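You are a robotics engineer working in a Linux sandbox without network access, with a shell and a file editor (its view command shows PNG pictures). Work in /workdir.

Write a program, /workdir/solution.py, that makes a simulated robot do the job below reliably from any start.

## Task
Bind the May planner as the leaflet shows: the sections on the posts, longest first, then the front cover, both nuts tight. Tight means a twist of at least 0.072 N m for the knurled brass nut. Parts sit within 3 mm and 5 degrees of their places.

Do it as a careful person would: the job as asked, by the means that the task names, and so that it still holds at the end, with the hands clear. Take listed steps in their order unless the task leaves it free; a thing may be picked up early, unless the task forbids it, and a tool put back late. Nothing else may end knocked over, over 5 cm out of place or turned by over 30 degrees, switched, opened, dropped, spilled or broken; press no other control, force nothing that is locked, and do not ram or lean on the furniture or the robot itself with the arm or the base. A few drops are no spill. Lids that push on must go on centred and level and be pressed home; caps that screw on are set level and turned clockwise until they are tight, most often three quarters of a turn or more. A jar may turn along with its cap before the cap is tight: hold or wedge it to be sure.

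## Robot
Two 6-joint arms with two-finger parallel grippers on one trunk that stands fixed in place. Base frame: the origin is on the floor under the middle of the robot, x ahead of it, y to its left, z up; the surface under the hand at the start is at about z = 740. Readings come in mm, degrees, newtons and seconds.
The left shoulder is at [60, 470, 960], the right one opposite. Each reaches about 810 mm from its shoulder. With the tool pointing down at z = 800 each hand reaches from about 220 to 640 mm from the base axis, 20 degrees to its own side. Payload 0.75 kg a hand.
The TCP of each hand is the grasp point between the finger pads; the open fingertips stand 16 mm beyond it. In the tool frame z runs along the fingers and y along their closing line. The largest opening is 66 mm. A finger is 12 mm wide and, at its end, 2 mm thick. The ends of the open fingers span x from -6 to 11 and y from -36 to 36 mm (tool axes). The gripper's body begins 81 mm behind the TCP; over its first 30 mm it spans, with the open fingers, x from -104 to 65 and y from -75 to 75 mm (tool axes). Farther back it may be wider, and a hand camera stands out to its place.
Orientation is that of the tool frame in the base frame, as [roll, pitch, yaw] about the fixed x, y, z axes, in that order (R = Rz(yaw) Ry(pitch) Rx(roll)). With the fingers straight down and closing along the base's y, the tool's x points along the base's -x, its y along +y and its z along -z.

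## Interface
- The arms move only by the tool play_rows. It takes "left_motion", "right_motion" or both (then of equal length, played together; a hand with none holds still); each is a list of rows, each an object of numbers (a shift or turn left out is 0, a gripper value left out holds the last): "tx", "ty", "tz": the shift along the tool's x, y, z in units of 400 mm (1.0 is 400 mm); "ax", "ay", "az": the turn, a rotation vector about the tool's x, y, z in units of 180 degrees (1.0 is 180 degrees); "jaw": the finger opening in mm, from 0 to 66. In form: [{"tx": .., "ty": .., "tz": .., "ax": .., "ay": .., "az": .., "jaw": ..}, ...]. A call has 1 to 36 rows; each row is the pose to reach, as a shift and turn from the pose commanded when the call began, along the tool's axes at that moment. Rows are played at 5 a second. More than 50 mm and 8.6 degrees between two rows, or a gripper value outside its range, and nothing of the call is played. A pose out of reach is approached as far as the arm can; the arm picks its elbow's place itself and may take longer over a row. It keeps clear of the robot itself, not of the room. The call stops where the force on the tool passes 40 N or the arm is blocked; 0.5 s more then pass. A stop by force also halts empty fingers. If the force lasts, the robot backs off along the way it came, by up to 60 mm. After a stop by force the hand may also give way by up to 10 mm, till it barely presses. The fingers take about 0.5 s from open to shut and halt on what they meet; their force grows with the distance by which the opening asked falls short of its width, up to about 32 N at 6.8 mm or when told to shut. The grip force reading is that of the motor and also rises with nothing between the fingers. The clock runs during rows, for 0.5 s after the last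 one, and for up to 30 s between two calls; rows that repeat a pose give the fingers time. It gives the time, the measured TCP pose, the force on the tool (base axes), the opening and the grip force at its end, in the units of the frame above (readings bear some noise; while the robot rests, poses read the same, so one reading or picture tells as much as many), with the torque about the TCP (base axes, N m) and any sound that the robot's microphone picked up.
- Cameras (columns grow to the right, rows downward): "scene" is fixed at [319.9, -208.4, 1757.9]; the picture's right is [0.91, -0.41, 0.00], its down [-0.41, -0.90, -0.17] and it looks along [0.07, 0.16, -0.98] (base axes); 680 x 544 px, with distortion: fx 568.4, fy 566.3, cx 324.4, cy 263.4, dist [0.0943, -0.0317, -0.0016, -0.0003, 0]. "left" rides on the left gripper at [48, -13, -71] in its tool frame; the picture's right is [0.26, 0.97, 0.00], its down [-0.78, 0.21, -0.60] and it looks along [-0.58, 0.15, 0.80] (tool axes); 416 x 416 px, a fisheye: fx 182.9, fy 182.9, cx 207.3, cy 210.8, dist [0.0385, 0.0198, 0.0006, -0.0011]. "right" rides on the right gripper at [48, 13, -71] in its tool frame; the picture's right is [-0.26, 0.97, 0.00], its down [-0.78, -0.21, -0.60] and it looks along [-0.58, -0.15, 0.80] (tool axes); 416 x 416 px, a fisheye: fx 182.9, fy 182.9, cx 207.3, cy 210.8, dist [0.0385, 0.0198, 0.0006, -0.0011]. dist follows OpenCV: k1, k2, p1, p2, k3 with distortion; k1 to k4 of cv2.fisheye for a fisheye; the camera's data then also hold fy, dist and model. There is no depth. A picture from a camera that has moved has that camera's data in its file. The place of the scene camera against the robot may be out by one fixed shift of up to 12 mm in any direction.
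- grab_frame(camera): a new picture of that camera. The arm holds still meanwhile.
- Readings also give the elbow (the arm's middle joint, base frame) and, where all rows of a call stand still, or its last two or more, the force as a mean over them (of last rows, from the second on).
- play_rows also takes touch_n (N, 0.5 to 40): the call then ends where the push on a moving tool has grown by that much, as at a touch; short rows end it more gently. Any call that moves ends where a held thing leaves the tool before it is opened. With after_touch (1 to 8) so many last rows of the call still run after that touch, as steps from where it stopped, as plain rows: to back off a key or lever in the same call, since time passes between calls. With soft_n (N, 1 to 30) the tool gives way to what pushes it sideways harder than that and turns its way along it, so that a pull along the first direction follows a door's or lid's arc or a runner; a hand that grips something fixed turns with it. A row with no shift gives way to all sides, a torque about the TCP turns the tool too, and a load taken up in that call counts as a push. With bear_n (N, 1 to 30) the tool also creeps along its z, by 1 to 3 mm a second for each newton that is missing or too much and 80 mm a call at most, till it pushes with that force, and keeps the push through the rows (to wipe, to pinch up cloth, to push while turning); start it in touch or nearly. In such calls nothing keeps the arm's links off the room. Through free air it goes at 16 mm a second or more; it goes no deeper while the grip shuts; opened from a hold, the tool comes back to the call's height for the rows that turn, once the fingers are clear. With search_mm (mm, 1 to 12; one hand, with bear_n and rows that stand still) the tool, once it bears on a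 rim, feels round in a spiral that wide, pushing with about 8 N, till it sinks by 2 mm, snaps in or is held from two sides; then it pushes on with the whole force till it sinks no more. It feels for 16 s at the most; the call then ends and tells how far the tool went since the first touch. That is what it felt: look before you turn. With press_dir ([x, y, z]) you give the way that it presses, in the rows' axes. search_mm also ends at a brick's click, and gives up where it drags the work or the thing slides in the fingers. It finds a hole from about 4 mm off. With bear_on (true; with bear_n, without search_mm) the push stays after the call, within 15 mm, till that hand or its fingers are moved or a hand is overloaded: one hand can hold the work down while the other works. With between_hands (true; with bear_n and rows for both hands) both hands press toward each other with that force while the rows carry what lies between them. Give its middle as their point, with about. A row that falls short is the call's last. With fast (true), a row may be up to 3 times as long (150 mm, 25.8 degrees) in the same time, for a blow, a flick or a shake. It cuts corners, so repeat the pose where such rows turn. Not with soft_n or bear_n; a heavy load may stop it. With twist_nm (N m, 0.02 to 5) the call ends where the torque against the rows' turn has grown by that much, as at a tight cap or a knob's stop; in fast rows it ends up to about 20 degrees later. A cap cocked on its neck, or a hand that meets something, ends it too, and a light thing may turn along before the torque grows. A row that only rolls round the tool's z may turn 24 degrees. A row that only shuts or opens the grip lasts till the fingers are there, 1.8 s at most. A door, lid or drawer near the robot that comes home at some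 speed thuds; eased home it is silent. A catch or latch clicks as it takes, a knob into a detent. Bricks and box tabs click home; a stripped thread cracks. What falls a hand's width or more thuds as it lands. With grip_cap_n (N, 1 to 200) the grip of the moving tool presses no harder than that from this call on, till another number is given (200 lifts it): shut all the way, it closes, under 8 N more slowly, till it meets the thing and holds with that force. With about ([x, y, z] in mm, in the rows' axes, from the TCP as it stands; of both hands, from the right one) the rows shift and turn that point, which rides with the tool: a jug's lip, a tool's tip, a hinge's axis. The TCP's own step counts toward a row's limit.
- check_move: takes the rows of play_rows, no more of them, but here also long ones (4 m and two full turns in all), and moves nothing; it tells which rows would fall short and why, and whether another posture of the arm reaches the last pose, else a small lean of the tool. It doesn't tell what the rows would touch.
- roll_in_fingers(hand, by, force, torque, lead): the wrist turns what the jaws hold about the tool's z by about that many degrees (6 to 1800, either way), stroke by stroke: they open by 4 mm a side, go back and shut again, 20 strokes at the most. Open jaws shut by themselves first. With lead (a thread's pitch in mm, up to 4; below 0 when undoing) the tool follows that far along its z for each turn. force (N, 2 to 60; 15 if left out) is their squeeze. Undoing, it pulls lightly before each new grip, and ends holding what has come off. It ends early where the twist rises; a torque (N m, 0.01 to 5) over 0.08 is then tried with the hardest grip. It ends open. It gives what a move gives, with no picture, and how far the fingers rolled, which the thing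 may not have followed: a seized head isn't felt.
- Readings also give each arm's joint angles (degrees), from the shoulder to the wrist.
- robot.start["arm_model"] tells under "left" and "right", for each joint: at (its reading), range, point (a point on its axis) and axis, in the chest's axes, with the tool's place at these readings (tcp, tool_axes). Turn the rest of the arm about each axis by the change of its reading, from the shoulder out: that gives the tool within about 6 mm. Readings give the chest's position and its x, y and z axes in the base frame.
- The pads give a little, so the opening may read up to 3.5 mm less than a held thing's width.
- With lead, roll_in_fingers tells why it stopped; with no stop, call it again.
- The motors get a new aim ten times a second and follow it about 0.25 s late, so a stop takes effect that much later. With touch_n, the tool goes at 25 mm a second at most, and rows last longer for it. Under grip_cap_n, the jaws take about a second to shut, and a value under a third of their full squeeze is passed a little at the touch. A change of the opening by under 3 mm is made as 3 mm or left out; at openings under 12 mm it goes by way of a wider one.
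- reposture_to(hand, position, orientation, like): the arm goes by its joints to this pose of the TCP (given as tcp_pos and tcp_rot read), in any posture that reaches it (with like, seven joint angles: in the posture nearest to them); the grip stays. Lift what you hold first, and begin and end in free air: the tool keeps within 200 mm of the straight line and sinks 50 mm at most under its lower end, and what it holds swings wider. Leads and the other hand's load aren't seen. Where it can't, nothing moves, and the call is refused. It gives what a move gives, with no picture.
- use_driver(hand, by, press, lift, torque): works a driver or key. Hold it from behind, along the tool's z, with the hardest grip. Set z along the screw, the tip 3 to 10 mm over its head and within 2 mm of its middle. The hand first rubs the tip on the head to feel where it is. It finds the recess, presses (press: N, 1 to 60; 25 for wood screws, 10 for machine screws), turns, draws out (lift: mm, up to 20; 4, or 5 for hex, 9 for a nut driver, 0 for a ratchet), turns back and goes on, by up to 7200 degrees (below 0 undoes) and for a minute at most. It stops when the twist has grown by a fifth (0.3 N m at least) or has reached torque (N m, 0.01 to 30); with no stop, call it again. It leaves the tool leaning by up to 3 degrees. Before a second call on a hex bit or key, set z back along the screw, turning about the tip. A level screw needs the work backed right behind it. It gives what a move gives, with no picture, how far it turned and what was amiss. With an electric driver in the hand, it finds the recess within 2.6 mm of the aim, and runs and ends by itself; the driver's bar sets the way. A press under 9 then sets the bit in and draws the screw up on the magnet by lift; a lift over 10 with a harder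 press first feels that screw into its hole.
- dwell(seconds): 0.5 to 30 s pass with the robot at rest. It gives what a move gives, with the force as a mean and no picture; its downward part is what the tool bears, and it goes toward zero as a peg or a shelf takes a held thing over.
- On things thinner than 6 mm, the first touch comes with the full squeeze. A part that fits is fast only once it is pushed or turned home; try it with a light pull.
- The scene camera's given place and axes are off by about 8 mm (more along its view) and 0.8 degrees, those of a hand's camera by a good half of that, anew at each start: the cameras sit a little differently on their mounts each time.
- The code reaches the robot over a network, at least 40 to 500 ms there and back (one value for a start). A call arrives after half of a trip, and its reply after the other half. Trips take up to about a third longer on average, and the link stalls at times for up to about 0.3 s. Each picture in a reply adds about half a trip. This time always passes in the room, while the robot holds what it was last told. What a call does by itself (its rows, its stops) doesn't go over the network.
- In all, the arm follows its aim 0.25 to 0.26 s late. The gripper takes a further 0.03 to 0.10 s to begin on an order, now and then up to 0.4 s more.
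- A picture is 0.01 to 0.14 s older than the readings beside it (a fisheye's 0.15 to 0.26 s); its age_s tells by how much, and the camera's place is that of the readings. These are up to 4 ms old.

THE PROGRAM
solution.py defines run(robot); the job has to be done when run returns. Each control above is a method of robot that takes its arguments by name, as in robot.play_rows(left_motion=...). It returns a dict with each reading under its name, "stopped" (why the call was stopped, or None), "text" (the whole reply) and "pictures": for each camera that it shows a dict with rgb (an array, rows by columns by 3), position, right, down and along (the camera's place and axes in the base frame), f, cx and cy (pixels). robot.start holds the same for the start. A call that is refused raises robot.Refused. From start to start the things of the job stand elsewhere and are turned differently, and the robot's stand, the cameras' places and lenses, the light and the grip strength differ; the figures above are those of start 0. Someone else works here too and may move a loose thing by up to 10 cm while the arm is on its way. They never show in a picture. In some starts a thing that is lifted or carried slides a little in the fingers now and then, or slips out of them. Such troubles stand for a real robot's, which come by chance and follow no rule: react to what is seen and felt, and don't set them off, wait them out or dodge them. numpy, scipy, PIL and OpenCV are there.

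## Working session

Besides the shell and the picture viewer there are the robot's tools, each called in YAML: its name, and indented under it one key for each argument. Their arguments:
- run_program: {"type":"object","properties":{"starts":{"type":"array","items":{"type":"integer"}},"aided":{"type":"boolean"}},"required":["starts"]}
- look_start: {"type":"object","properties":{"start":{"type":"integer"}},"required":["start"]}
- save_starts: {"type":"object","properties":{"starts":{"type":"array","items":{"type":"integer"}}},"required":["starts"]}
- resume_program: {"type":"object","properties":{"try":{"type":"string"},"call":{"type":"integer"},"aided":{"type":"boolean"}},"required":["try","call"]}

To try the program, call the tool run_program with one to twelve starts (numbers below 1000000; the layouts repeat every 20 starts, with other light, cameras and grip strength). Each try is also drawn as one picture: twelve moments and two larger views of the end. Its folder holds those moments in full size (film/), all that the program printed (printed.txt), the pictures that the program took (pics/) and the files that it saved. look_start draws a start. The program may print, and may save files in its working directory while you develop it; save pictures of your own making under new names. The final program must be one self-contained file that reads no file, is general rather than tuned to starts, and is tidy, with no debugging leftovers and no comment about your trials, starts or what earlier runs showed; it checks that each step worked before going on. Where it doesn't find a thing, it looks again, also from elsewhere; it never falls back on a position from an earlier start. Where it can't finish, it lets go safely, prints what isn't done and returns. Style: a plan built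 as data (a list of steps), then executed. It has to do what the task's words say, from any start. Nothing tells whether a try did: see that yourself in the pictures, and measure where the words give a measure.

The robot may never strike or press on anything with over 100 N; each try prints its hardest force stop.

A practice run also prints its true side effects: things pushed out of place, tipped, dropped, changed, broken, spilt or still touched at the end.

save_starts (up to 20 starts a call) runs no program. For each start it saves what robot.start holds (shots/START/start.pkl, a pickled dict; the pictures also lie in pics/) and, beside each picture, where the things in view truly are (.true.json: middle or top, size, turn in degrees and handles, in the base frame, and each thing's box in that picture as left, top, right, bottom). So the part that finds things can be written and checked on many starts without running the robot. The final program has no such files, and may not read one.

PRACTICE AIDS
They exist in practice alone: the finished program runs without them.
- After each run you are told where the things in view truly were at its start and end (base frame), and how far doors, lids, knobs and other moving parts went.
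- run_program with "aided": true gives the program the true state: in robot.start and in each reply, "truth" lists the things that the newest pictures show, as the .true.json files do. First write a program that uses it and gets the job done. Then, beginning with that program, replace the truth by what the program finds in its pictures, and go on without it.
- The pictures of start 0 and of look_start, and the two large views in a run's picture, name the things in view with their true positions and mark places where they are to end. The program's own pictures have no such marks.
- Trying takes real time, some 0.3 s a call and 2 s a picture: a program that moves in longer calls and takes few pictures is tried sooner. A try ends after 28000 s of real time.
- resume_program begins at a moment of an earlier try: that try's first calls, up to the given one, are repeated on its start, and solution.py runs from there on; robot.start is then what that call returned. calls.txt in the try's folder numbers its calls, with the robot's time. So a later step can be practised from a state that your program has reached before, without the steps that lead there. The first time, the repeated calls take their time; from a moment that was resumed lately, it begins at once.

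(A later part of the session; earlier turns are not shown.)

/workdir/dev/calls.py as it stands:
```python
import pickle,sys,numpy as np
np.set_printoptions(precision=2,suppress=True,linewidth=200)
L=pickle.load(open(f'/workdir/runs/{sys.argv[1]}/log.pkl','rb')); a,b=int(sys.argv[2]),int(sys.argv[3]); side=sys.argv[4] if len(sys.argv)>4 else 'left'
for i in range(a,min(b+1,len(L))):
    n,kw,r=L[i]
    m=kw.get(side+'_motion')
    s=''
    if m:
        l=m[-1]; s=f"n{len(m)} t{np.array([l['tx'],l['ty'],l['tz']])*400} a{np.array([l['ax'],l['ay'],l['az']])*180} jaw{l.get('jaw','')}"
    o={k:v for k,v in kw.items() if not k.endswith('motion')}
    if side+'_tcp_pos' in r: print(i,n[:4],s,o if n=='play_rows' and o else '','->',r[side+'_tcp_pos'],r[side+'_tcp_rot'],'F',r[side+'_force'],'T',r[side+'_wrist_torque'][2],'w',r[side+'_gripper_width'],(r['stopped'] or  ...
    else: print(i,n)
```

run_program:
  starts: [1,18,4,7,2,3,5,6,8,9,10,11]

```text
start 1: the simulator could not run this start; take another

start 18: the simulator could not run this start; take another

start 4: the program ran to its end; ended at 1465 s after 655 calls; force stops 0; side effects: none; picture: runs/020_start4/film.png
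truly, at the start (base frame, mm): blue planner section middle [398.0, 230.0, 760.0], turned -90.0 degrees; purple planner section middle [313.0, -280.0, 760.0], turned -90.0 degrees; orange planner section middle [483.0, -280.0, 760.0], turned -90.0 degrees; yellow planner section middle [568.0, 230.0, 760.0], turned -90.0 degrees; green planner section middle [313.0, 230.0, 760.0], turned -90.0 degrees; red planner section middle [568.0, -280.0, 760.0], turned -90.0 degrees; pink planner section middle [398.0, -280.0, 760.0], turned -90.0 degrees; planner front cover middle [482.0, 230.0, 759.0], turned -90.0 degrees; knurled brass nut middle [387.0, 75.0, 755.0], turned 42.0 degrees; knurled brass nut middle [398.0, -73.0, 755.0], turned 161.0 degrees; binding board middle [440.0, -25.0, 752.0], turned -90.0 degrees; planner back board middle [490.0, -25.0, 781.0], turned -90.0 degrees
truly, at the end (base frame, mm): blue planner section middle [485.0, -29.0, 766.0], turned -91.0 degrees; purple planner section middle [485.0, -23.0, 770.0], turned -91.0 degrees; orange planner section middle [485.0, -17.0, 774.0], turned -91.0 degrees; yellow planner section middle [485.0, -11.0, 778.0], turned -90.0 degrees; green planner section middle [485.0, -5.0, 782.0], turned -90.0 degrees; red planner section middle [485.0, 1.0, 786.0], turned -90.0 degrees; pink planner section middle [485.0, 7.0, 790.0], turned -90.0 degrees; planner front cover middle [485.0, 14.0, 793.0], turned -90.0 degrees; knurled brass nut middle [503.0, 55.0, 801.0], turned 130.0 degrees; planner back board middle [485.0, -30.0, 781.0], turned -90.0 degrees; binding board middle [435.0, -31.0, 752.0], turned -90.0 degrees; ink pad block middle [560.0, 722.0, 752.0], turned -90.0 degrees
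The planner is bound.

start 7: the program ran to its end; ended at 1264 s after 687 calls; force stops 0; side effects: none; picture: runs/020_start7/film.png
truly, at the start (base frame, mm): blue planner section middle [447.0, 180.0, 760.0], turned -90.0 degrees; purple planner section middle [363.0, -330.0, 760.0], turned -90.0 degrees; orange planner section middle [533.0, -330.0, 760.0], turned -90.0 degrees; yellow planner section middle [617.0, 180.0, 760.0], turned -90.0 degrees; green planner section middle [362.0, 180.0, 760.0], turned -90.0 degrees; red planner section middle [618.0, -330.0, 760.0], turned -90.0 degrees; pink planner section middle [448.0, -330.0, 760.0], turned -90.0 degrees; planner front cover middle [532.0, 180.0, 759.0], turned -90.0 degrees; knurled brass nut middle [447.0, 49.0, 755.0], turned -145.0 degrees; knurled brass nut middle [430.0, -115.0, 755.0], turned 90.0 degrees; binding board middle [490.0, -75.0, 752.0], turned -90.0 degrees; planner back board middle [540.0, -75.0, 781.0], turned -90.0 degrees
truly, at the end (base frame, mm): blue planner section middle [463.0, 51.0, 766.0], turned -92.0 degrees; purple planner section middle [464.0, 57.0, 770.0], turned -92.0 degrees; orange planner section middle [464.0, 63.0, 774.0], turned -91.0 degrees; yellow planner section middle [464.0, 69.0, 778.0], turned -91.0 degrees; green planner section middle [464.0, 75.0, 782.0], turned -91.0 degrees; red planner section middle [464.0, 81.0, 786.0], turned -91.0 degrees; pink planner section middle [464.0, 87.0, 790.0], turned -91.0 degrees; planner front cover middle [464.0, 93.0, 793.0], turned -91.0 degrees; knurled brass nut middle [484.0, 135.0, 804.0], turned 96.0 degrees; knurled brass nut middle [362.0, -4.0, 755.0],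 turned 113.0 degrees; ink pad block middle [610.0, 672.0, 752.0], turned -90.0 degrees; planner back board middle [463.0, 49.0, 781.0], turned -92.0 degrees; binding board middle [413.0, 51.0, 752.0], turned -92.0 degrees
Trying to put the yellow section on the posts: stopped in row 1 (left hand): the held thing left the tool; the commanded pose is now the measured one
Trying to put the yellow section on the posts: stopped in row 6 (left hand): the held thing left the tool; the commanded pose is now the measured one
Trying to screw the first nut tight: the fingers missed the nut on its post
Trying to screw the first nut tight: the fingers don't get round the nut
Trying to screw the first nut tight: the nut has come off its post
Trying to screw the first nut tight: the nut won't go on the post
Trying to screw the first nut tight: the nut won't go on the post
Trying to screw the first nut tight: the nut won't go on the post
Not done: screw the first nut tight; screw the second nut tight; slide the board back to its place

start 2: the program ran to its end; ended at 2087 s after 930 calls; force stops 0; side effects: none; picture: runs/020_start2/film.png
truly, at the start (base frame, mm): blue planner section middle [498.0, 230.0, 760.0], turned -90.0 degrees; purple planner section middle [413.0, -280.0, 760.0], turned -90.0 degrees; orange planner section middle [583.0, -280.0, 760.0], turned -90.0 degrees; yellow planner section middle [668.0, 230.0, 760.0], turned -90.0 degrees; green planner section middle [413.0, 230.0, 760.0], turned -90.0 degrees; red planner section middle [667.0, -280.0, 760.0], turned -90.0 degrees; pink planner section middle [497.0, -280.0, 760.0], turned -90.0 degrees; planner front cover middle [582.0, 230.0, 759.0], turned -90.0 degrees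; knurled brass nut middle [480.0, 15.0, 755.0], turned 90.0 degrees; knurled brass nut middle [480.0, -65.0, 755.0], turned 90.0 degrees; binding board middle [540.0, -25.0, 752.0], turned -90.0 degrees; planner back board middle [590.0, -25.0, 781.0], turned -90.0 degrees
truly, at the end (base frame, mm): blue planner section middle [578.0, -24.0, 766.0], turned -91.0 degrees; purple planner section middle [578.0, -18.0, 770.0], turned -91.0 degrees; orange planner section middle [578.0, -12.0, 774.0], turned -91.0 degrees; yellow planner section middle [578.0, -6.0, 778.0], turned -91.0 degrees; green planner section middle [578.0, 0.0, 782.0], turned -91.0 degrees; red planner section middle [577.0, 6.0, 786.0], turned -91.0 degrees; pink planner section middle [578.0, 12.0, 790.0], turned -91.0 degrees; planner front cover middle [578.0, 18.0, 793.0], turned -91.0 degrees; knurled brass nut middle [597.0, 60.0, 801.0], turned 21.0 degrees; knurled brass nut middle [596.0, -14.0, 801.0], turned 38.0 degrees; planner back board middle [577.0, -25.0, 781.0], turned -91.0 degrees; binding board middle [528.0, -25.0, 752.0], turned -91.0 degrees; ink pad block middle [660.0, 722.0, 752.0], turned -90.0 degrees
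Trying to slide the board back to its place: the board won't slide to its place
The planner is bound.

start 3: the simulator could not run this start; take another

start 5: the program ran to its end; ended at 2200 s after 1135 calls; force stops 0; side effects: none; picture: runs/020_start5/film.png
truly, at the start (base frame, mm): blue planner section middle [498.0, 230.0, 760.0], turned -90.0 degrees; purple planner section middle [413.0, -280.0, 760.0], turned -90.0 degrees; orange planner section middle [583.0, -280.0, 760.0], turned -90.0 degrees; yellow planner section middle [668.0, 230.0, 760.0], turned -90.0 degrees; green planner section middle [413.0, 230.0, 760.0], turned -90.0 degrees; red planner section middle [668.0, -280.0, 760.0], turned -90.0 degrees; pink planner section middle [498.0, -280.0, 760.0], turned -90.0 degrees; planner front cover middle [582.0, 230.0, 759.0], turned -90.0 degrees; knurled brass nut middle [480.0, 15.0, 755.0], turned 90.0 degrees; knurled brass nut middle [494.0, -59.0, 755.0], turned 49.0 degrees; binding board middle [540.0, -25.0, 752.0], turned -90.0 degrees; planner back board middle [590.0, -25.0, 781.0], turned -90.0 degrees
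truly, at the end (base frame, mm): blue planner section middle [575.0, -22.0, 766.0], turned -91.0 degrees; purple planner section middle [576.0, -16.0, 770.0], turned -91.0 degrees; orange planner section middle [576.0, -10.0, 774.0], turned -91.0 degrees; yellow planner section middle [576.0, -4.0, 778.0], turned -91.0 degrees; green planner section middle [576.0, 1.0, 782.0], turned -91.0 degrees; red planner section middle [576.0, 7.0, 786.0], turned -91.0 degrees; pink planner section middle [576.0, 13.0, 790.0], turned -91.0 degrees; planner front cover middle [576.0, 19.0, 793.0], turned -91.0 degrees; knurled brass nut middle [595.0, 61.0, 801.0], turned 55.0 degrees; knurled brass nut middle [594.0, -13.0, 801.0], turned 12.0 degrees; planner back board middle [576.0, -25.0, 781.0], turned -91.0 degrees; binding board middle [526.0, -24.0, 752.0], turned -91.0 degrees; ink pad block middle [660.0, 722.0, 752.0], turned -90.0 degrees
Trying to slide the board back to its place: the board won't slide to its place
The planner is bound.

start 6: the program did not end by itself; ended at 725 s after 413 calls; force stops 0; side effects: planner may is still touched; picture: runs/020_start6/film.png
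truly, at the start (base frame, mm): blue planner section middle [398.0, 230.0, 760.0], turned -90.0 degrees; purple planner section middle [313.0, -280.0, 760.0], turned -90.0 degrees; orange planner section middle [483.0, -280.0, 760.0], turned -90.0 degrees; yellow planner section middle [568.0, 230.0, 760.0], turned -90.0 degrees; green planner section middle [313.0, 230.0, 760.0], turned -90.0 degrees; red planner section middle [568.0, -280.0, 760.0], turned -90.0 degrees; pink planner section middle [397.0, -280.0, 760.0], turned -90.0 degrees; planner front cover middle [482.0, 230.0, 759.0], turned -90.0 degrees; knurled brass nut middle [384.0, 100.0, 755.0], turned -88.0 degrees; knurled brass nut middle [380.0, -65.0, 755.0], turned 90.0 degrees; binding board middle [440.0, -25.0, 752.0], turned -90.0 degrees; planner back board middle [490.0, -25.0, 781.0], turned -90.0 degrees
truly, at the end (base frame, mm): blue planner section middle [444.0, -39.0, 766.0], turned -90.0 degrees; purple planner section middle [444.0, -33.0, 770.0], turned -90.0 degrees; orange planner section middle [443.0, -27.0, 774.0], turned -90.0 degrees; yellow planner section middle [443.0, -21.0, 778.0], turned -90.0 degrees; green planner section middle [443.0, -15.0, 782.0], turned -90.0 degrees; red planner section middle [443.0, -9.0, 786.0], turned -90.0 degrees; pink planner section middle [443.0, -3.0, 794.0], turned -89.0 degrees; planner front cover middle [436.0, 214.0, 759.0], turned -90.0 degrees; knurled brass nut middle [337.0, 83.0, 755.0], turned -87.0 degrees; knurled brass nut middle [334.0, -82.0, 755.0], turned 90.0 degrees; planner back board middle [444.0, -41.0, 781.0], turned -90.0 degrees; binding board middle [394.0, -41.0, 752.0], turned -90.0 degrees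; binding leaflet middle [772.0, -14.0, 873.0], turned -79.0 degrees
Trying to put the yellow section on the posts: stopped in row 4 (left hand): the held thing left the tool; the commanded pose is now the measured one
Trying to put the red section on the posts: the red section isn't where it was
Trying to put the red section on the posts: stopped in row 5 (right hand): the held thing left the tool; the commanded pose is now the measured one

start 8: the program ran to its end; ended at 1823 s after 827 calls; force stops 0; side effects: none; picture: runs/020_start8/film.png
truly, at the start (base frame, mm): blue planner section middle [398.0, 230.0, 760.0], turned -90.0 degrees; purple planner section middle [313.0, -280.0, 760.0], turned -90.0 degrees; orange planner section middle [483.0, -280.0, 760.0], turned -90.0 degrees; yellow planner section middle [568.0, 230.0, 760.0], turned -90.0 degrees; green planner section middle [313.0, 230.0, 760.0], turned -90.0 degrees; red planner section middle [567.0, -280.0, 760.0], turned -90.0 degrees; pink planner section middle [397.0, -280.0, 760.0], turned -90.0 degrees; planner front cover middle [482.0, 230.0, 759.0], turned -90.0 degrees; knurled brass nut middle [380.0, 15.0, 755.0], turned 90.0 degrees; knurled brass nut middle [380.0, -65.0, 755.0], turned 90.0 degrees; binding board middle [440.0, -25.0, 752.0], turned -90.0 degrees; planner back board middle [490.0, -25.0, 781.0], turned -90.0 degrees
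truly, at the end (base frame, mm): blue planner section middle [514.0, 60.0, 754.0], turned -85.0 degrees; purple planner section middle [513.0, 66.0, 758.0], turned -85.0 degrees; orange planner section middle [513.0, 72.0, 762.0], turned -85.0 degrees; yellow planner section middle [512.0, 78.0, 766.0], turned -85.0 degrees; green planner section middle [512.0, 84.0, 770.0], turned -85.0 degrees; red planner section middle [511.0, 90.0, 774.0], turned -85.0 degrees; pink planner section middle [511.0, 96.0, 778.0], turned -85.0 degrees; planner front cover middle [510.0, 102.0, 781.0], turned -85.0 degrees; knurled brass nut middle [524.0, 145.0, 789.0], turned 65.0 degrees; knurled brass nut middle [530.0, 71.0, 790.0], turned 52.0 degrees; ink pad block middle [560.0, 722.0, 752.0], turned -90.0 degrees; binding board middle [396.0, 75.0, 752.0], turned -90.0 degrees; planner back board middle [514.0, 57.0, 769.0], turned -85.0 degrees
Trying to put the blue section on the posts: stopped in row 6 (left hand): the held thing left the tool; the commanded pose is now the measured one
Trying to screw the second nut tight: the arm doesn't follow
Trying to screw the second nut tight: the fingers don't get round the nut
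Trying to screw the second nut tight: the nut has come off its post
Trying to screw the second nut tight: no loose nut is to be seen
Trying to screw the second nut tight: no loose nut is to be seen
Trying to screw the second nut tight: no loose nut is to be seen
Not done: screw the second nut tight; slide the board back to its place

start 9: the program ran to its end; ended at 1616 s after 755 calls; force stops 0; side effects: none; picture: runs/020_start9/film.png
truly, at the start (base frame, mm): blue planner section middle [398.0, 230.0, 760.0], turned -90.0 degrees; purple planner section middle [313.0, -280.0, 760.0], turned -90.0 degrees; orange planner section middle [483.0, -280.0, 760.0], turned -90.0 degrees; yellow planner section middle [568.0, 230.0, 760.0], turned -90.0 degrees; green planner section middle [313.0, 230.0, 760.0], turned -90.0 degrees; red planner section middle [567.0, -280.0, 760.0], turned -90.0 degrees; pink planner section middle [397.0, -280.0, 760.0], turned -90.0 degrees; planner front cover middle [482.0, 230.0, 759.0], turned -90.0 degrees; knurled brass nut middle [379.0, 38.0, 755.0], turned -129.0 degrees; knurled brass nut middle [380.0, -65.0, 755.0], turned 90.0 degrees; binding board middle [440.0, -25.0, 752.0], turned -90.0 degrees; planner back board middle [490.0, -25.0, 781.0], turned -90.0 degrees
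truly, at the end (base frame, mm): blue planner section middle [470.0, 115.0, 766.0], turned -145.0 degrees; purple planner section middle [475.0, 119.0, 769.0], turned -144.0 degrees; orange planner section middle [481.0, 121.0, 772.0], turned -144.0 degrees; yellow planner section middle [486.0, 125.0, 776.0], turned -144.0 degrees; green planner section middle [492.0, 129.0, 779.0], turned -144.0 degrees; red planner section middle [497.0, 132.0, 782.0], turned -144.0 degrees; pink planner section middle [502.0, 136.0, 786.0], turned -144.0 degrees; planner front cover middle [508.0, 139.0, 788.0], turned -144.0 degrees; knurled brass nut middle [553.0, 149.0, 790.0], turned 162.0 degrees; knurled brass nut middle [493.0, 106.0, 800.0], turned 62.0 degrees; ink pad block middle [560.0, 722.0, 752.0], turned -90.0 degrees; planner back board middle [470.0, 114.0, 781.0], turned -144.0 degrees; binding board middle [398.0, 76.0, 752.0], turned -90.0 degrees
Trying to put the blue section on the posts: stopped in row 5 (left hand): the held thing left the tool; the commanded pose is now the measured one
Trying to put the orange section on the posts: stopped in row 5 (right hand): the held thing left the tool; the commanded pose is now the measured one
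Trying to screw the second nut tight: the arm doesn't follow
Trying to screw the second nut tight: the arm doesn't follow
Trying to screw the second nut tight: the arm doesn't follow
Trying to screw the second nut tight: the arm doesn't follow
Trying to screw the second nut tight: the arm doesn't follow
Trying to screw the second nut tight: the nut has come off its post
Not done: screw the second nut tight; slide the board back to its place

start 10: the program ran to its end; ended at 1279 s after 663 calls; force stops 0; side effects: none; picture: runs/020_start10/film.png
truly, at the start (base frame, mm): blue planner section middle [398.0, 230.0, 760.0], turned -90.0 degrees; purple planner section middle [313.0, -280.0, 760.0], turned -90.0 degrees; orange planner section middle [483.0, -280.0, 760.0], turned -90.0 degrees; yellow planner section middle [568.0, 230.0, 760.0], turned -90.0 degrees; green planner section middle [313.0, 230.0, 760.0], turned -90.0 degrees; red planner section middle [568.0, -280.0, 760.0], turned -90.0 degrees; pink planner section middle [398.0, -280.0, 760.0], turned -90.0 degrees; planner front cover middle [482.0, 230.0, 759.0], turned -90.0 degrees; knurled brass nut middle [379.0, 45.0, 755.0], turned 102.0 degrees; knurled brass nut middle [395.0, -46.0, 755.0], turned 171.0 degrees; binding board middle [440.0, -25.0, 752.0], turned -90.0 degrees; planner back board middle [490.0, -25.0, 781.0], turned -90.0 degrees
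truly, at the end (base frame, mm): blue planner section middle [486.0, -26.0, 766.0], turned -90.0 degrees; purple planner section middle [486.0, -20.0, 770.0], turned -90.0 degrees; orange planner section middle [487.0, -14.0, 774.0], turned -90.0 degrees; yellow planner section middle [487.0, -8.0, 778.0], turned -90.0 degrees; green planner section middle [487.0, -2.0, 782.0], turned -90.0 degrees; red planner section middle [486.0, 4.0, 786.0], turned -90.0 degrees; pink planner section middle [486.0, 10.0, 790.0], turned -90.0 degrees; planner front cover middle [486.0, 16.0, 793.0], turned -90.0 degrees; knurled brass nut middle [504.0, -16.0, 801.0], turned 72.0 degrees; knurled brass nut middle [504.0, 58.0, 801.0], turned 136.0 degrees; planner back board middle [486.0, -28.0, 781.0], turned -90.0 degrees; binding board middle [436.0, -28.0, 752.0], turned -90.0 degrees; ink pad block middle [560.0, 722.0, 752.0], turned -90.0 degrees
The planner is bound.

start 11: the program did not end by itself; ended at 952 s after 416 calls; force stops 0; side effects: none; picture: runs/020_start11/film.png
truly, at the start (base frame, mm): blue planner section middle [398.0, 230.0, 760.0], turned -90.0 degrees; purple planner section middle [313.0, -280.0, 760.0], turned -90.0 degrees; orange planner section middle [483.0, -280.0, 760.0], turned -90.0 degrees; yellow planner section middle [568.0, 230.0, 760.0], turned -90.0 degrees; green planner section middle [313.0, 230.0, 760.0], turned -90.0 degrees; red planner section middle [568.0, -280.0, 760.0], turned -90.0 degrees; pink planner section middle [398.0, -280.0, 760.0], turned -90.0 degrees; planner front cover middle [482.0, 230.0, 759.0], turned -90.0 degrees; knurled brass nut middle [380.0, 15.0, 755.0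], turned 90.0 degrees; knurled brass nut middle [397.0, -71.0, 755.0], turned -48.0 degrees; planner back board middle [490.0, -25.0, 781.0], turned -90.0 degrees; binding board middle [440.0, -25.0, 752.0], turned -90.0 degrees
truly, at the end (base frame, mm): blue planner section middle [445.0, 78.0, 766.0], turned -90.0 degrees; purple planner section middle [445.0, 84.0, 770.0], turned -90.0 degrees; orange planner section middle [445.0, 90.0, 774.0], turned -90.0 degrees; yellow planner section middle [445.0, 96.0, 778.0], turned -90.0 degrees; green planner section middle [446.0, 102.0, 782.0], turned -90.0 degrees; red planner section middle [445.0, 108.0, 786.0], turned -90.0 degrees; pink planner section middle [445.0, 114.0, 790.0], turned -90.0 degrees; planner front cover middle [445.0, 120.0, 793.0], turned -90.0 degrees; knurled brass nut middle [335.0, 117.0, 755.0], turned 90.0 degrees; knurled brass nut middle [352.0, 31.0, 755.0], turned -48.0 degrees; binding board middle [395.0, 77.0, 752.0], turned -90.0 degrees; planner back board middle [445.0, 76.0, 781.0], turned -90.0 degrees
```

```bash
cd /workdir; free -m; df -h /workdir | tail -1; ls runs | grep 020; for s in 6 11; do echo == $s; ls -l --time-style=full-iso runs/020_start$s | awk '{print $5,$7,$9}' | sort -k2 | tail -4; tail -3 runs/020_start$s/dbg.txt | cut -c1-200; tail -2 runs/020_start$s/calls.txt; tail -3 runs/020_start$s/printed.txt; done; for s in 4 7 2 5 8 9 10; do ls -l --time-style=full-iso runs/020_start$s | awk '{print $7}' | sort | sed -n '2p;$p' | tr '\n' ' '; echo; done; cat /sys/fs/cgroup/memory.max /sys/fs/cgroup/memory.events 2>/dev/null
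```

```text
               total        used        free      shared  buff/cache   available
Mem:            3984         369        3416          13         422        3615
Swap:              0           0           0
/dev/vda        252G  2.7G   79G   4% /
020_start1
020_start10
020_start11
020_start18
020_start2
020_start3
020_start4
020_start5
020_start6
020_start7
020_start8
020_start9
== 6
309468 05:03:29.305185013 snap_388.pkl
4096 05:04:25.782013216 pics
26507 05:04:25.906013222 dbg.txt
4096 05:06:21.458018095 film
[412/84] held right 129/133 0.15 inn [-0.1  0.1  0.8  0.8 -0.5  0.4] sig [0.  0.1 0.1 0.1 0.2 0. ]
[412/84] track right 115/140 0.10 at [50. 31. 66.] inn [-0.1  0.1 -0.   0.1 -0.   0.1] sig [0.1 0.2 0.1]
[412/84] holes [-0.7  0.4 -3.  -0.3  0.4 -4.6] push -0.3
412 718.5 s grab_frame
413 724.5 s play_rows
Trying to put the yellow section on the posts: stopped in row 4 (left hand): the held thing left the tool; the commanded pose is now the measured one
Trying to put the red section on the posts: the red section isn't where it was
Trying to put the red section on the posts: stopped in row 5 (right hand): the held thing left the tool; the commanded pose is now the measured one
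== 11
275183 05:12:48.290385090 snap_414.pkl
4096 05:13:10.026035328 pics
29040 05:13:10.450035346 dbg.txt
4096 05:14:06.742037720 film
[414/82] board [393.9  77.9 746.    0.    0.   -0.1]
[414/82] step screw the first nut tight
[416/83] track left 135/151 0.14 at [-52.  44. 122.] inn [-0.5  4.7 -1.5  0.3 -0.4  0.4] sig [0.3 0.3 0.2]
415 950.4 s play_rows
416 951.3 s grab_frame
00:00:00.000000000 05:28:24.918073917 
00:00:00.000000000 05:23:27.774061384 
00:00:00.000000000 05:41:00.382105781 
00:00:00.000000000 05:43:34.966112301 
00:00:00.000000000 05:33:43.014087334 
00:00:00.000000000 05:30:23.554078921 
00:00:00.000000000 05:25:15.474065926 
```

```bash
cd /workdir; dmesg 2>/dev/null | grep -i "killed process\|out of memory" | tail -8 | cut -c1-200; ls runs/020_start1 runs/020_start3 | head -20; tail -2 runs/020_start{1,3,18}/dbg.txt | cut -c1-150; grep -h "twists" runs/020_*/dbg.txt | cut -c1-220
```

```text
runs/020_start1:
dbg.txt
pics
printed.txt
snap_0.pkl
snap_106.pkl
snap_13.pkl
snap_150.pkl
snap_195.pkl
snap_238.pkl
snap_282.pkl
snap_4.pkl
snap_48.pkl
snap_62.pkl
solution.py

runs/020_start3:
dbg.txt
pics
printed.txt
[516/86] twists [0.03 0.02 0.03 0.01 0.03 0.   0.02 0.09 0.04 0.06 0.19 0.12 0.07 0.1  0.08 0.1  0.16 0.12 0.17]
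[637/92] twists [ 0.03  0.02  0.04  0.04  0.06  0.04  0.08  0.08  0.1   0.08  0.07  0.11  0.02  0.04  0.06 -0.01  0.03  0.11  0.15  0.17  0.14  0.15  0.13  0.16  0.21]
[557/87] twists [ 0.03  0.04  0.02  0.02  0.07 -0.01  0.02  0.09  0.01  0.09  0.05  0.1   0.04  0.08  0.03  0.04  0.06  0.03  0.04  0.07  0.06  0.06  0.05  0.01  0.05  0.04  0.05  0.07  0.    0.  ]
[607/87] twists [-0.01  0.02  0.04  0.04  0.04  0.07  0.05  0.11  0.07  0.1   0.07  0.13  0.02  0.05  0.09  0.    0.07  0.03 -0.03  0.04  0.03  0.   -0.02  0.03  0.07  0.09  0.08  0.1   0.1   0.12]
[650/87] twists [ 0.02  0.02  0.08  0.02  0.03  0.01  0.01  0.03  0.05  0.03  0.02  0.06  0.07  0.06  0.04  0.03  0.06 -0.01  0.07  0.03  0.05  0.02  0.02  0.02  0.04  0.06  0.07  0.02  0.05  0.04]
[668/87] twists [0.01 0.06 0.03 0.04 0.04 0.05 0.1  0.17 0.2  0.17]
[788/94] twists [0.03 0.03 0.   0.04 0.   0.02 0.1  0.13 0.   0.06 0.06 0.05 0.06 0.01 0.02 0.02 0.02 0.07 0.13 0.15 0.08 0.12 0.11 0.11 0.1  0.13 0.11 0.1  0.12 0.09]
[820/94] twists [ 0.02  0.01  0.03  0.02  0.03  0.01  0.09  0.1   0.05  0.05  0.07  0.03  0.03  0.04  0.   -0.01  0.07  0.1   0.14  0.12  0.12  0.16  0.11  0.17]
[518/88] twists [ 0.01  0.03  0.01  0.04 -0.02  0.05  0.09  0.06  0.06  0.02  0.07  0.04  0.09  0.13  0.11  0.06  0.1   0.12  0.13  0.12  0.16  0.14  0.17]
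[629/96] twists [0.08 0.03 0.05 0.02 0.02 0.01 0.07 0.12 0.13 0.18 0.15]
[544/83] twists [ 0.06 -0.03  0.03 -0.03  0.07  0.03  0.06  0.08  0.08  0.03  0.04  0.03  0.03  0.01 -0.01 -0.01  0.06  0.06  0.05  0.09  0.06  0.08  0.11  0.09  0.12  0.07  0.12  0.09  0.09  0.11]
[586/83] twists [0.04 0.02 0.02 0.03 0.04 0.02 0.06 0.11 0.15 0.1  0.1  0.12 0.14 0.08 0.04 0.1  0.1  0.05 0.07 0.05 0.05 0.03 0.04 0.02 0.03 0.   0.01 0.04 0.07 0.13]
[625/83] twists [ 0.02  0.04  0.02  0.05  0.04  0.01  0.1   0.1   0.18  0.15  0.14  0.13  0.13  0.15  0.13  0.05  0.13  0.11  0.07  0.11  0.1   0.08  0.08  0.04  0.04  0.04  0.   -0.03 -0.01  0.02]
[663/83] twists [ 0.05  0.04  0.07 -0.01  0.03  0.06  0.02  0.    0.1   0.14  0.1   0.09  0.09  0.11  0.07  0.12  0.15  0.13  0.12  0.09  0.04  0.07  0.07  0.07  0.04  0.1   0.06  0.03  0.02  0.01]
[702/83] twists [ 0.02  0.02  0.02  0.01  0.02 -0.02 -0.01  0.02  0.07  0.09  0.07  0.12  0.13  0.11  0.15  0.11  0.12  0.11  0.07  0.09  0.12  0.07  0.08  0.11  0.06  0.07  0.06  0.05  0.06  0.03]
[726/83] twists [ 0.04  0.02 -0.02  0.01  0.04  0.01  0.01  0.04 -0.01 -0.03  0.11  0.1   0.14  0.14  0.13  0.16]
[850/89] twists [ 0.01  0.02  0.01  0.03  0.02  0.02  0.1   0.09  0.05  0.06  0.03  0.03  0.03  0.06  0.03  0.03 -0.02  0.02  0.01  0.01  0.03  0.11  0.09  0.13  0.1   0.14  0.14  0.09  0.11  0.13]
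[889/89] twists [ 0.01  0.03 -0.01  0.03  0.04  0.03  0.1   0.11  0.1   0.09  0.08  0.06  0.09  0.09  0.07 -0.02  0.01  0.05  0.01 -0.02 -0.02 -0.06  0.    0.07  0.08  0.16  0.12  0.09  0.06  0.12]
[929/89] twists [ 0.06  0.06  0.03 -0.01  0.03 -0.03  0.12  0.05  0.06  0.08  0.07  0.08  0.07  0.09  0.05  0.11  0.08  0.    0.02  0.01  0.04  0.02  0.03  0.02  0.04  0.1   0.07  0.14  0.15  0.13]
[968/89] twists [0.04 0.04 0.   0.05 0.05 0.02 0.12 0.09 0.1  0.1  0.1  0.1  0.07 0.07 0.09 0.08 0.06 0.05 0.07 0.06 0.05 0.06 0.03 0.01 0.   0.02 0.07 0.12 0.13 0.09]
[1005/89] twists [ 0.   -0.02  0.01  0.03  0.05  0.06  0.14  0.14  0.15  0.16  0.09  0.12  0.1   0.08  0.13  0.08  0.08  0.09  0.13  0.07  0.06  0.07  0.04  0.03  0.06  0.01  0.    0.07  0.07  0.12]
[1023/89] twists [0.01 0.02 0.01 0.   0.03 0.01 0.07 0.09 0.16 0.11 0.18]
[604/91] twists [0.02 0.03 0.01 0.01 0.03 0.02 0.07 0.05 0.13 0.09 0.14 0.12 0.13 0.1  0.12 0.07 0.1  0.08 0.09 0.09 0.09 0.09 0.11 0.04 0.03 0.05 0.04 0.06 0.06 0.07]
[626/91] twists [-0.01  0.   -0.02  0.02  0.06  0.08  0.    0.08  0.09  0.17  0.13  0.18]
[730/97] twists [ 0.01  0.04 -0.01  0.01  0.01  0.02  0.04  0.06  0.05  0.02  0.06  0.06  0.06  0.05  0.06  0.02  0.    0.02  0.04  0.03  0.08  0.02  0.02  0.03  0.08  0.04  0.01  0.03  0.05  0.02]
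[578/100] twists [ 0.04  0.03  0.06  0.03  0.06  0.    0.   -0.01  0.05  0.06  0.09  0.08  0.09  0.13  0.12  0.18  0.12  0.16  0.13  0.14  0.11  0.13  0.17  0.17  0.17]tail: option used in invalid context -- 2
```

```bash
cd /workdir; sed -n '/step screw the second/,$p' runs/020_start8/dbg.txt | grep -v "nut?" | cut -c1-130 | sed -n '14,110p'
```

```text
[645/94]   low [-0.1 -0.1  7.7] yaw 0.11 push 2.8 lag 1.5
[646/94]   low [-0.1 -0.2  7.6] yaw 0.01 push 5.8 lag 2.6
[648/95] nutfit left 36/36 0.32 inn [-1.3  0.1  0.   0.   0.  -0. ] sig [0.1 0.1 0.2 0.1 0.1 0.1]
[648/95] in hand [3.29 0.06 4.29]
[652/96] track left 160/160 0.11 at [ 71.  14. 108.] inn [-0.2  0.2 -0.1  0.   0.  -0. ] sig [0.2 0.2 0.1]
[652/96] nutfit left 35/36 0.41 inn [-0.2 -0.1 -0.   0.   0.  -0. ] sig [0.1 0.1 0.2 0.1 0.1 0.1]
[652/96] in hand [ 3.47 -0.02  4.3 ]
[654/97] track left 125/125 0.11 at [73. 12. 80.] inn [ 0.1 -0.2  0.1 -0.   0.   0. ] sig [0.1 0.1 0.1]
[654/97]   low [ 1.9 -0.4 18.8] yaw 0.05 push 0.0 lag 0.0
[655/97]   low [-1.1 -0.4 13.7] yaw -0.38 push -0.3 lag 0.0
[656/97]   low [-1.4  0.3 10.7] yaw -0.28 push -0.3 lag 0.5
[657/97]   low [ 0.9 -0.4 10.3] yaw 0.02 push -0.6 lag 1.2
[658/97]   low [0.1 0.1 7.6] yaw 0.02 push 0.3 lag 0.0
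[659/97]   low [-0.1  0.   6.6] yaw 0.02 push -0.9 lag 0.5
[660/97]   low [-0.   0.   6.5] yaw 0.02 push 4.0 lag 1.8
[661/97]   low [0.1 0.  6.4] yaw 0.02 push 5.7 lag 2.8
[661/97] set -1.600064589112435
[662/97] stroke 15.3 0.05 [-3.3  1.9  4.1]
[664/97]   centre [ 1.4 -2.2 -2.2]
[665/97]   centre [-0.5 -0.3 -2.2]
[666/97]   centre [-1.9  1.  -1.5]
[667/97]   centre [-0.1 -0.6  0.8]
[669/97] stroke 15.1 0.03 [ 1.5 -1.6  0.4]
[671/97]   centre [ 2.  -1.8  3.9]
[671/97]   low [ 2.  -1.8  2.9] yaw 0.00 push 2.3 lag 0.0
[672/97]   low [ 1.8 -1.5  3.2] yaw 0.10 push 1.4 lag 3.2
[673/97]   low [ 1.4 -1.1  2.3] yaw 0.20 push 1.2 lag 4.9
[674/97]   low [ 2.1 -1.6  1.6] yaw 0.20 push 1.6 lag 5.6
[675/97]   low [0.3 0.1 0.9] yaw 0.20 push 1.7 lag 5.4
[676/97]   low [0.3 0.1 0.9] yaw 0.20 push 2.1 lag 5.2
[677/97]   low [0.3 0.2 0.8] yaw 0.20 push 2.5 lag 5.0
[678/97]   low [ 0.8 -0.1  0.7] yaw 0.20 push 2.4 lag 4.7
[679/97]   low [-0.6 -1.5 -0.9] yaw -0.20 push 2.9 lag 2.9
[679/97]   centre [-0.6 -1.5  0.1]
[680/97]   centre [-0.6  0.9 -0.2]
[681/97]   centre [-0.3  0.5  1.2]
[683/97] stroke 14.8 -0.01 [-0.1 -0.6 -0.3]
[685/97]   centre [-0.5 -1.  -0.5]
[686/97]   centre [ 0.4 -0.  -0.6]
[688/97] stroke 14.1 0.03 [-0.7  0.3  2. ]
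[690/97]   centre [-0.5 -0.3 -0.8]
[692/97] stroke stopped 14.1 -0.05 128.0
[694/97]   centre [-10.1 -13.8  -0.2]
[695/97]   centre [ -9.9 -13.6  -1.1]
[696/97]   centre [ 1.7  6.  -1.3]
[697/97]   centre [ 3.5  8.8 -1.3]
[698/97]   centre [ 0.9  0.8 -0.4]
[699/97]   centre [-0.3 -0.6 -0.1]
[730/97] twists [ 0.01  0.04 -0.01  0.01  0.01  0.02  0.04  0.06  0.05  0.02  0.06  0.06  0.06  0.05  0.06  0.02  0.    0.02  0.04
[732/97]   centre [-0.  -2.9 -1.4]
[733/97]   centre [-0.3 -1.3 -2.7]
[734/97]   centre [-1.4  0.  -2.3]
[735/97]   centre [-0.2  0.2  0.4]
[737/97] stroke 14.4 0.04 [ 0.5 -2.4 -3.3]
[739/97]   centre [ 1.9 -1.9  5.7]
[739/97]   low [ 1.9 -1.9  4.7] yaw 0.00 push 1.3 lag 0.0
[739/97] SETBACK the arm doesn't follow
[747/98] track left 87/109 0.26 at [66. 19. 65.] inn [ 0.3 -1.4  1.  -0.1  0.5  0. ] sig [0.1 0.3 0.2]
[749/98]   centre [-13.3 -11.7   0.7]
[750/98]   centre [ -9.  -12.9   0.4]
[751/98]   centre [-1.6 -5.4  0.3]
[752/98]   centre [-1.1 -4.5  0.2]
[753/98]   centre [0.4 3.2 0.3]
[754/98]   centre [ 2.1  5.5 -0.2]
[755/98]   centre [ 2.5  6.  -0.2]
[756/98]   centre [ 2.7  6.  -0.2]
[757/98] SETBACK the fingers don't get round the nut
[767/99] track left 80/94 0.12 at [61. 22. 48.] inn [-0.4  1.2 -1.  -0.  -0.3  0. ] sig [0.1 0.1 0.1]
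[769/99]   centre [ -8.4   8.2 -19. ]
[770/99]   centre [ 0.3 -0.3  0.4]
[771/99] SETBACK the nut has come off its post
[781/100] track left 98/125 0.12 at [-56.  36. 101.] inn [-0.1 -0.1  0.2 -0.1  0.  -0. ] sig [0.3 0.3 0.2]
[783/101] track left 99/137 0.11 at [-45. -59. 123.] inn [ 0.3 -0.4  0.4  0.   0.2  0.1] sig [0.5 0.4 0.3]
[785/102] track left 150/166 0.13 at [-58. 151. 123.] inn [-0.4  0.4 -0.1 -0.1 -0.  -0. ] sig [0.3 0.4 0.1]
[787/103] track left 144/162 0.18 at [-118.   38.  123.] inn [ 0.4  0.1 -0.2  0.  -0.  -0. ] sig [0.2 0.3 0.3]
[789/104] track left 82/109 0.11 at [-58. 264. 128.] inn [-0.6 -0.5 -0.2 -0.  -0.1 -0. ] sig [0.6 0.5 0.5]
[791/105] track left 136/143 0.15 at [112. 129. 115.] inn [-0.8 -0.5  0.6 -0.1 -0.   0. ] sig [0.2 0.1 0.2]
[791/105] SETBACK no loose nut is to be seen
[797/106] track left 100/126 0.12 at [-56.  39.  97.] inn [ 0.1 -0.   0.1 -0.   0.   0. ] sig [0.2 0.2 0.2]
[799/107] track left 101/138 0.10 at [-45. -59. 124.] inn [ 0.   0.   0.1  0.   0.  -0. ] sig [0.4 0.3 0.2]
[801/108] track left 148/165 0.12 at [-58. 151. 124.] inn [-0.2 -0.1 -0.  -0.  -0.  -0. ] sig [0.2 0.3 0.1]
[803/109] track left 146/164 0.20 at [-116.   37.  123.] inn [ 0.  -0.   0.1 -0.   0.  -0. ] sig [0.2 0.2 0.2]
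[805/110] track left 80/109 0.16 at [-61. 264. 126.] inn [ 0.1  0.  -0.   0.  -0.   0. ] sig [0.4 0.4 0.4]
[807/111] track left 137/143 0.16 at [113. 131. 113.] inn [ 0.   0.   0.1  0.  -0.   0. ] sig [0.2 0.1 0.2]
[807/111] SETBACK no loose nut is to be seen
[813/112] track left 99/127 0.12 at [-55.  38. 100.] inn [ 0.1 -0.  -0.2 -0.   0.   0. ] sig [0.2 0.2 0.1]
[815/113] track left 100/137 0.12 at [-46. -58. 123.] inn [ 0.1  0.  -0.1 -0.  -0.   0. ] sig [0.3 0.3 0.2]
[817/114] track left 151/168 0.15 at [-58. 149. 124.] inn [-0.1  0.  -0.   0.  -0.  -0. ] sig [0.2 0.3 0.1]
[819/115] track left 147/164 0.20 at [-116.   38.  123.] inn [-0.1 -0.  -0.  -0.   0.1  0. ] sig [0.1 0.2 0.2]
[821/116] track left 80/107 0.15 at [-58. 263. 129.] inn [-0.3  0.   0.1  0.   0.   0. ] sig [0.4 0.3 0.3]
[823/117] track left 138/144 0.15 at [114. 131. 114.] inn [-0.1  0.1 -0.2 -0.   0.  -0. ] sig [0.2 0.1 0.1]
[823/117] SETBACK no loose nut is to be seen
```

```bash
cd /workdir; python dev/calls.py 020_start8 689 700 | cut -c1-210; python dev/calls.py 020_start8 735 740 | cut -c1-210; python - <<'E'
import pickle,numpy as np
np.set_printoptions(precision=2,suppress=True,linewidth=220)
for run,ends in (('020_start5',(544,586,625,726)),('020_start4',(516,637))):
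  L=pickle.load(open(f'/workdir/runs/{run}/log.pkl','rb'))
  for e in ends:
    i=e
    while abs(abs(L[i-1][1]['left_motion'][-1]['az']*180)-1.75)<.3 or 'grip_cap_n' in L[i-1][1]: i-=1
    aim=0; rows=[]
    for n,kw,r in L[i:e+1]:
        aim+=kw['left_motion'][-1]['az']*180
        rows.append((aim+r['left_joint angles'][6],r['left_wrist_torque'][2],r['left_gripper_width'],r['left_gripper_force']))
    R=np.array(rows); R[:,0]-=R[1:6,0].mean()
    print(run,e,'corr %.2f'%np.corrcoef(R[:,0],R[:,1])[0,1],np.polyfit(R[:,0],R[:,1],1)); print(R[:,0].round(1)); print((R[:,1]*100).round()); print(R[:,2], R[-1,3])
E
```

```text
689 play n6 t[0. 0. 0.] a[0. 0. 0.] jaw30.0  -> [462.9, 87.6, 812.9] [180.0, -0.1, 1.9] F [-0.2, -1.0, 0.5] T -0.01 w 30.2 
690 play n15 t[0. 0. 0.] a[ 0.    0.   90.44] jaw  -> [463.7, 88.1, 812.8] [-179.8, 0.1, -88.9] F [-0.6, 0.2, -0.3] T -0.02 w 30.2 
691 play n6 t[0. 0. 0.] a[0. 0. 0.] jaw6.0 {'grip_cap_n': 21} -> [464.0, 88.5, 812.8] [-179.8, 0.1, -88.8] F [0.8, -1.1, 0.6] T -0.04 w 14.1 
692 play n15 t[0. 0. 0.] a[ -0.    -0.   -90.36] jaw {'twist_nm': 0.07} -> [461.0, 86.5, 812.5] [180.0, 0.1, 8.1] F [-2.3, 1.3, 0.1] T -0.05 w 14.1 stopped in row 15 (left hand): the torque grew by the amount a
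693 play n6 t[0. 0. 0.] a[0. 0. 0.] jaw30.0  -> [461.5, 86.8, 812.8] [-180.0, 0.0, 8.3] F [-1.5, 2.1, 0.2] T 0.04 w 30.2 
694 play n15 t[0. 0. 0.] a[-0.   -0.   96.95] jaw  -> [454.1, 74.9, 813.3] [-179.8, -1.0, -90.3] F [0.7, -3.4, -0.1] T -0.11 w 30.2 
695 play n12 t[-3.86 -1.67  0.86] a[0.06 0.68 1.44] jaw  -> [454.3, 75.3, 812.4] [-179.8, -1.6, -91.5] F [2.8, -7.5, 2.5] T -0.1 w 30.2 
696 play n12 t[-14.28  -9.35  -2.5 ] a[ 0.07 -0.08  0.01] jaw  -> [466.0, 94.8, 812.2] [179.9, -1.3, -90.6] F [0.6, -4.2, 1.3] T 0.05 w 30.2 
697 play n7 t[9.01 5.19 6.6 ] a[-0.62 -0.53  0.11] jaw  -> [467.8, 97.3, 812.3] [179.8, -0.3, -90.0] F [-4.6, 3.6, 2.1] T -0.03 w 30.2 
698 play n8 t[ 8.96  3.52 -2.07] a[-0.04  0.03  0.01] jaw  -> [465.2, 89.3, 813.2] [179.8, -0.2, -90.0] F [-2.5, 2.7, -0.2] T 0.0 w 30.2 
699 play n2 t[0.81 0.79 0.01] a[-0.23  0.23 -0.02] jaw  -> [464.1, 87.9, 813.5] [179.6, -0.5, -89.8] F [-1.6, 1.5, -0.1] T -0.01 w 30.2 
700 play n4 t[0. 0. 0.] a[-0.  -0.   1.5] jaw  -> [464.1, 87.7, 813.4] [179.6, -0.5, -91.4] F [-1.2, 1.9, 1.2] T 0.01 w 30.2 
735 play n5 t[ 1.93 -3.41 -6.14] a[0.44 0.37 0.03] jaw  -> [464.2, 88.6, 814.0] [179.3, 0.0, -88.5] F [0.6, -0.4, -1.2] T -0.02 w 30.0 
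736 play n6 t[0. 0. 0.] a[0. 0. 0.] jaw6.0 {'grip_cap_n': 21} -> [464.1, 88.8, 815.3] [179.1, 0.1, -88.7] F [-0.9, 0.5, -0.1] T -0.02 w 14.8 
737 play n15 t[0. 0. 0.] a[ -0.    0.  -90.8] jaw {'twist_nm': 0.07} -> [464.7, 87.0, 816.7] [179.7, 0.7, 2.4] F [0.5, -2.4, -3.3] T 0.04 w 14.4 
738 play n6 t[0. 0. 0.] a[0. 0. 0.] jaw30.0  -> [465.2, 87.9, 817.3] [179.7, 0.7, 2.3] F [1.0, -1.3, -0.6] T 0.04 w 30.4 
739 play n15 t[0. 0. 0.] a[ 0.   -0.   90.14] jaw  -> [466.2, 86.6, 819.3] [179.5, -0.5, -88.3] F [0.9, -0.8, 0.1] T -0.01 w 30.4 
740 play n6 t[0. 0. 0.] a[0. 0. 0.] jaw45.4  -> [467.2, 86.2, 819.6] [179.7, -0.8, -88.2] F [2.2, -2.4, -0.8] T -0.04 w 45.4 
020_start5 544 corr 0.55 [0.1  0.05]
[ 0.2 -0.2  0.   0.1  0.2 -0.2 -0.4 -0.3 -0.1  0.4  0.2  0.   0.1 -0.2 -0.2  0.  -0.2  0.4  0.   0.1  0.3  0.1  0.   0.2  0.4  0.6 -0.1  0.2  0.4  0.1  0. ]
[ 6. -3.  3. -3.  7.  3.  3.  6.  8.  8.  3.  4.  3.  3.  1. -1. -1.  6.  6.  5.  9.  6.  8. 11.  9. 12.  7. 12.  9.  9. 11.]
[30.4 30.4 30.4 30.4 30.4 30.4 15.3 15.3 15.3 15.2 15.2 15.1 15.  14.8 14.7 14.6 14.4 14.4 14.4 14.4 14.4 14.4 14.4 14.4 14.4 14.4 14.4 14.4 14.5 14.6 14.7] 16.7
020_start5 586 corr 0.40 [0.1  0.05]
[-0.2  0.   0.   0.  -0.1  0.1 -0.1  0.3  0.4  0.1  0.4  0.1  0.3  0.2  0.2  0.3  0.2  0.1  0.3  0.1  0.1  0.4  0.1  0.2 -0.1  0.   0.1  0.   0.2  0.   0.2]
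[ 4.  2.  2.  3.  4.  2.  8.  6. 11. 15. 10. 10. 12. 14.  8.  4. 10. 10.  5.  7.  5.  5.  3.  4.  2.  3.  0.  1.  4.  7. 13.]
[30.4 30.4 30.4 30.4 30.4 30.4 14.4 14.5 14.6 14.7 14.8 14.8 15.  15.1 15.2 15.2 15.3 15.3 15.3 15.3 15.2 15.2 15.1 15.  14.8 14.8 14.6 14.5 14.4 14.4 14.4] 16.4
020_start5 625 corr 0.56 [0.16 0.07]
[-0.  -0.  -0.2  0.3 -0.2  0.2 -0.   0.3 -0.  -0.   0.2  0.2  0.3  0.4  0.1  0.2 -0.   0.1 -0.1  0.2 -0.  -0.1 -0.  -0.1 -0.  -0.  -0.3 -0.3 -0.3 -0.1 -0.2]
[ 2.  4.  2.  5.  4.  1.  4. 10. 10. 18. 15. 14. 13. 13. 15. 13.  5. 13. 11.  7. 11. 10.  8.  8.  4.  4.  4.  0. -3. -1.  2.]
[30.5 30.5 30.5 30.5 30.5 30.5 14.3 14.3 14.3 14.4 14.5 14.7 14.7 14.8 15.  15.  15.1 15.1 15.2 15.2 15.2 15.2 15.2 15.1 15.  14.8 14.8 14.7 14.5 14.4 14.3] 19.8
020_start5 726 corr 0.72 [0.21 0.03]
[ 0.1 -0.1  0.  -0.1  0.1  0.  -0.3 -0.1  0.4  0.  -0.1  0.2  0.4  0.4  0.4  0.2  0.1]
[ 4.  2. -2.  1.  4.  1.  0.  1.  4. -1. -3. 11. 10. 14. 14. 13. 16.]
[29.6 29.6 29.6 29.6 29.6 29.6 14.8 14.8 14.7 14.5 14.4 14.3 14.3 14.4 14.5 14.6 14.7] 21.0
020_start4 516 corr 0.62 [0.13 0.06]
[-0.1  0.3 -0.1 -0.  -0.4  0.3 -0.   0.1  0.1 -0.2 -0.3 -0.1 -0.1 -0.1  0.2  0.2  0.2  0.1  0.5 -0.1  0.2  0.5]
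[ 1.  3.  1.  4. -2.  5.  2.  9.  6.  6.  2.  7.  4.  9. 13. 11.  6. 10. 12. 13. 12. 16.]
[30.5 30.5 30.5 30.5 30.5 30.5 14.3 14.3 14.3 14.3 14.3 14.3 14.3 14.3 14.3 14.3 14.3 14.3 14.3 14.3 14.3 14.3] 25.6
 ** On entry to DLASCL parameter number  4 had an illegal value<stdin>:12: RuntimeWarning: Mean of empty slice.
numpy/_core/_methods.py:144: RuntimeWarning: invalid value encountered in scalar divide
  ret = ret.dtype.type(ret / rcount)
numpy/lib/_function_base_impl.py:3057: RuntimeWarning: Degrees of freedom <= 0 for slice
  c = cov(x, y, rowvar, dtype=dtype)
numpy/lib/_function_base_impl.py:2914: RuntimeWarning: divide by zero encountered in divide
  c *= np.true_divide(1, fact)
numpy/lib/_function_base_impl.py:2914: RuntimeWarning: invalid value encountered in multiply
  c *= np.true_divide(1, fact)
Traceback (most recent call last):
  File "<stdin>", line 13, in <module>
numpy.linalg.LinAlgError: SVD did not converge in Linear Least Squares
```

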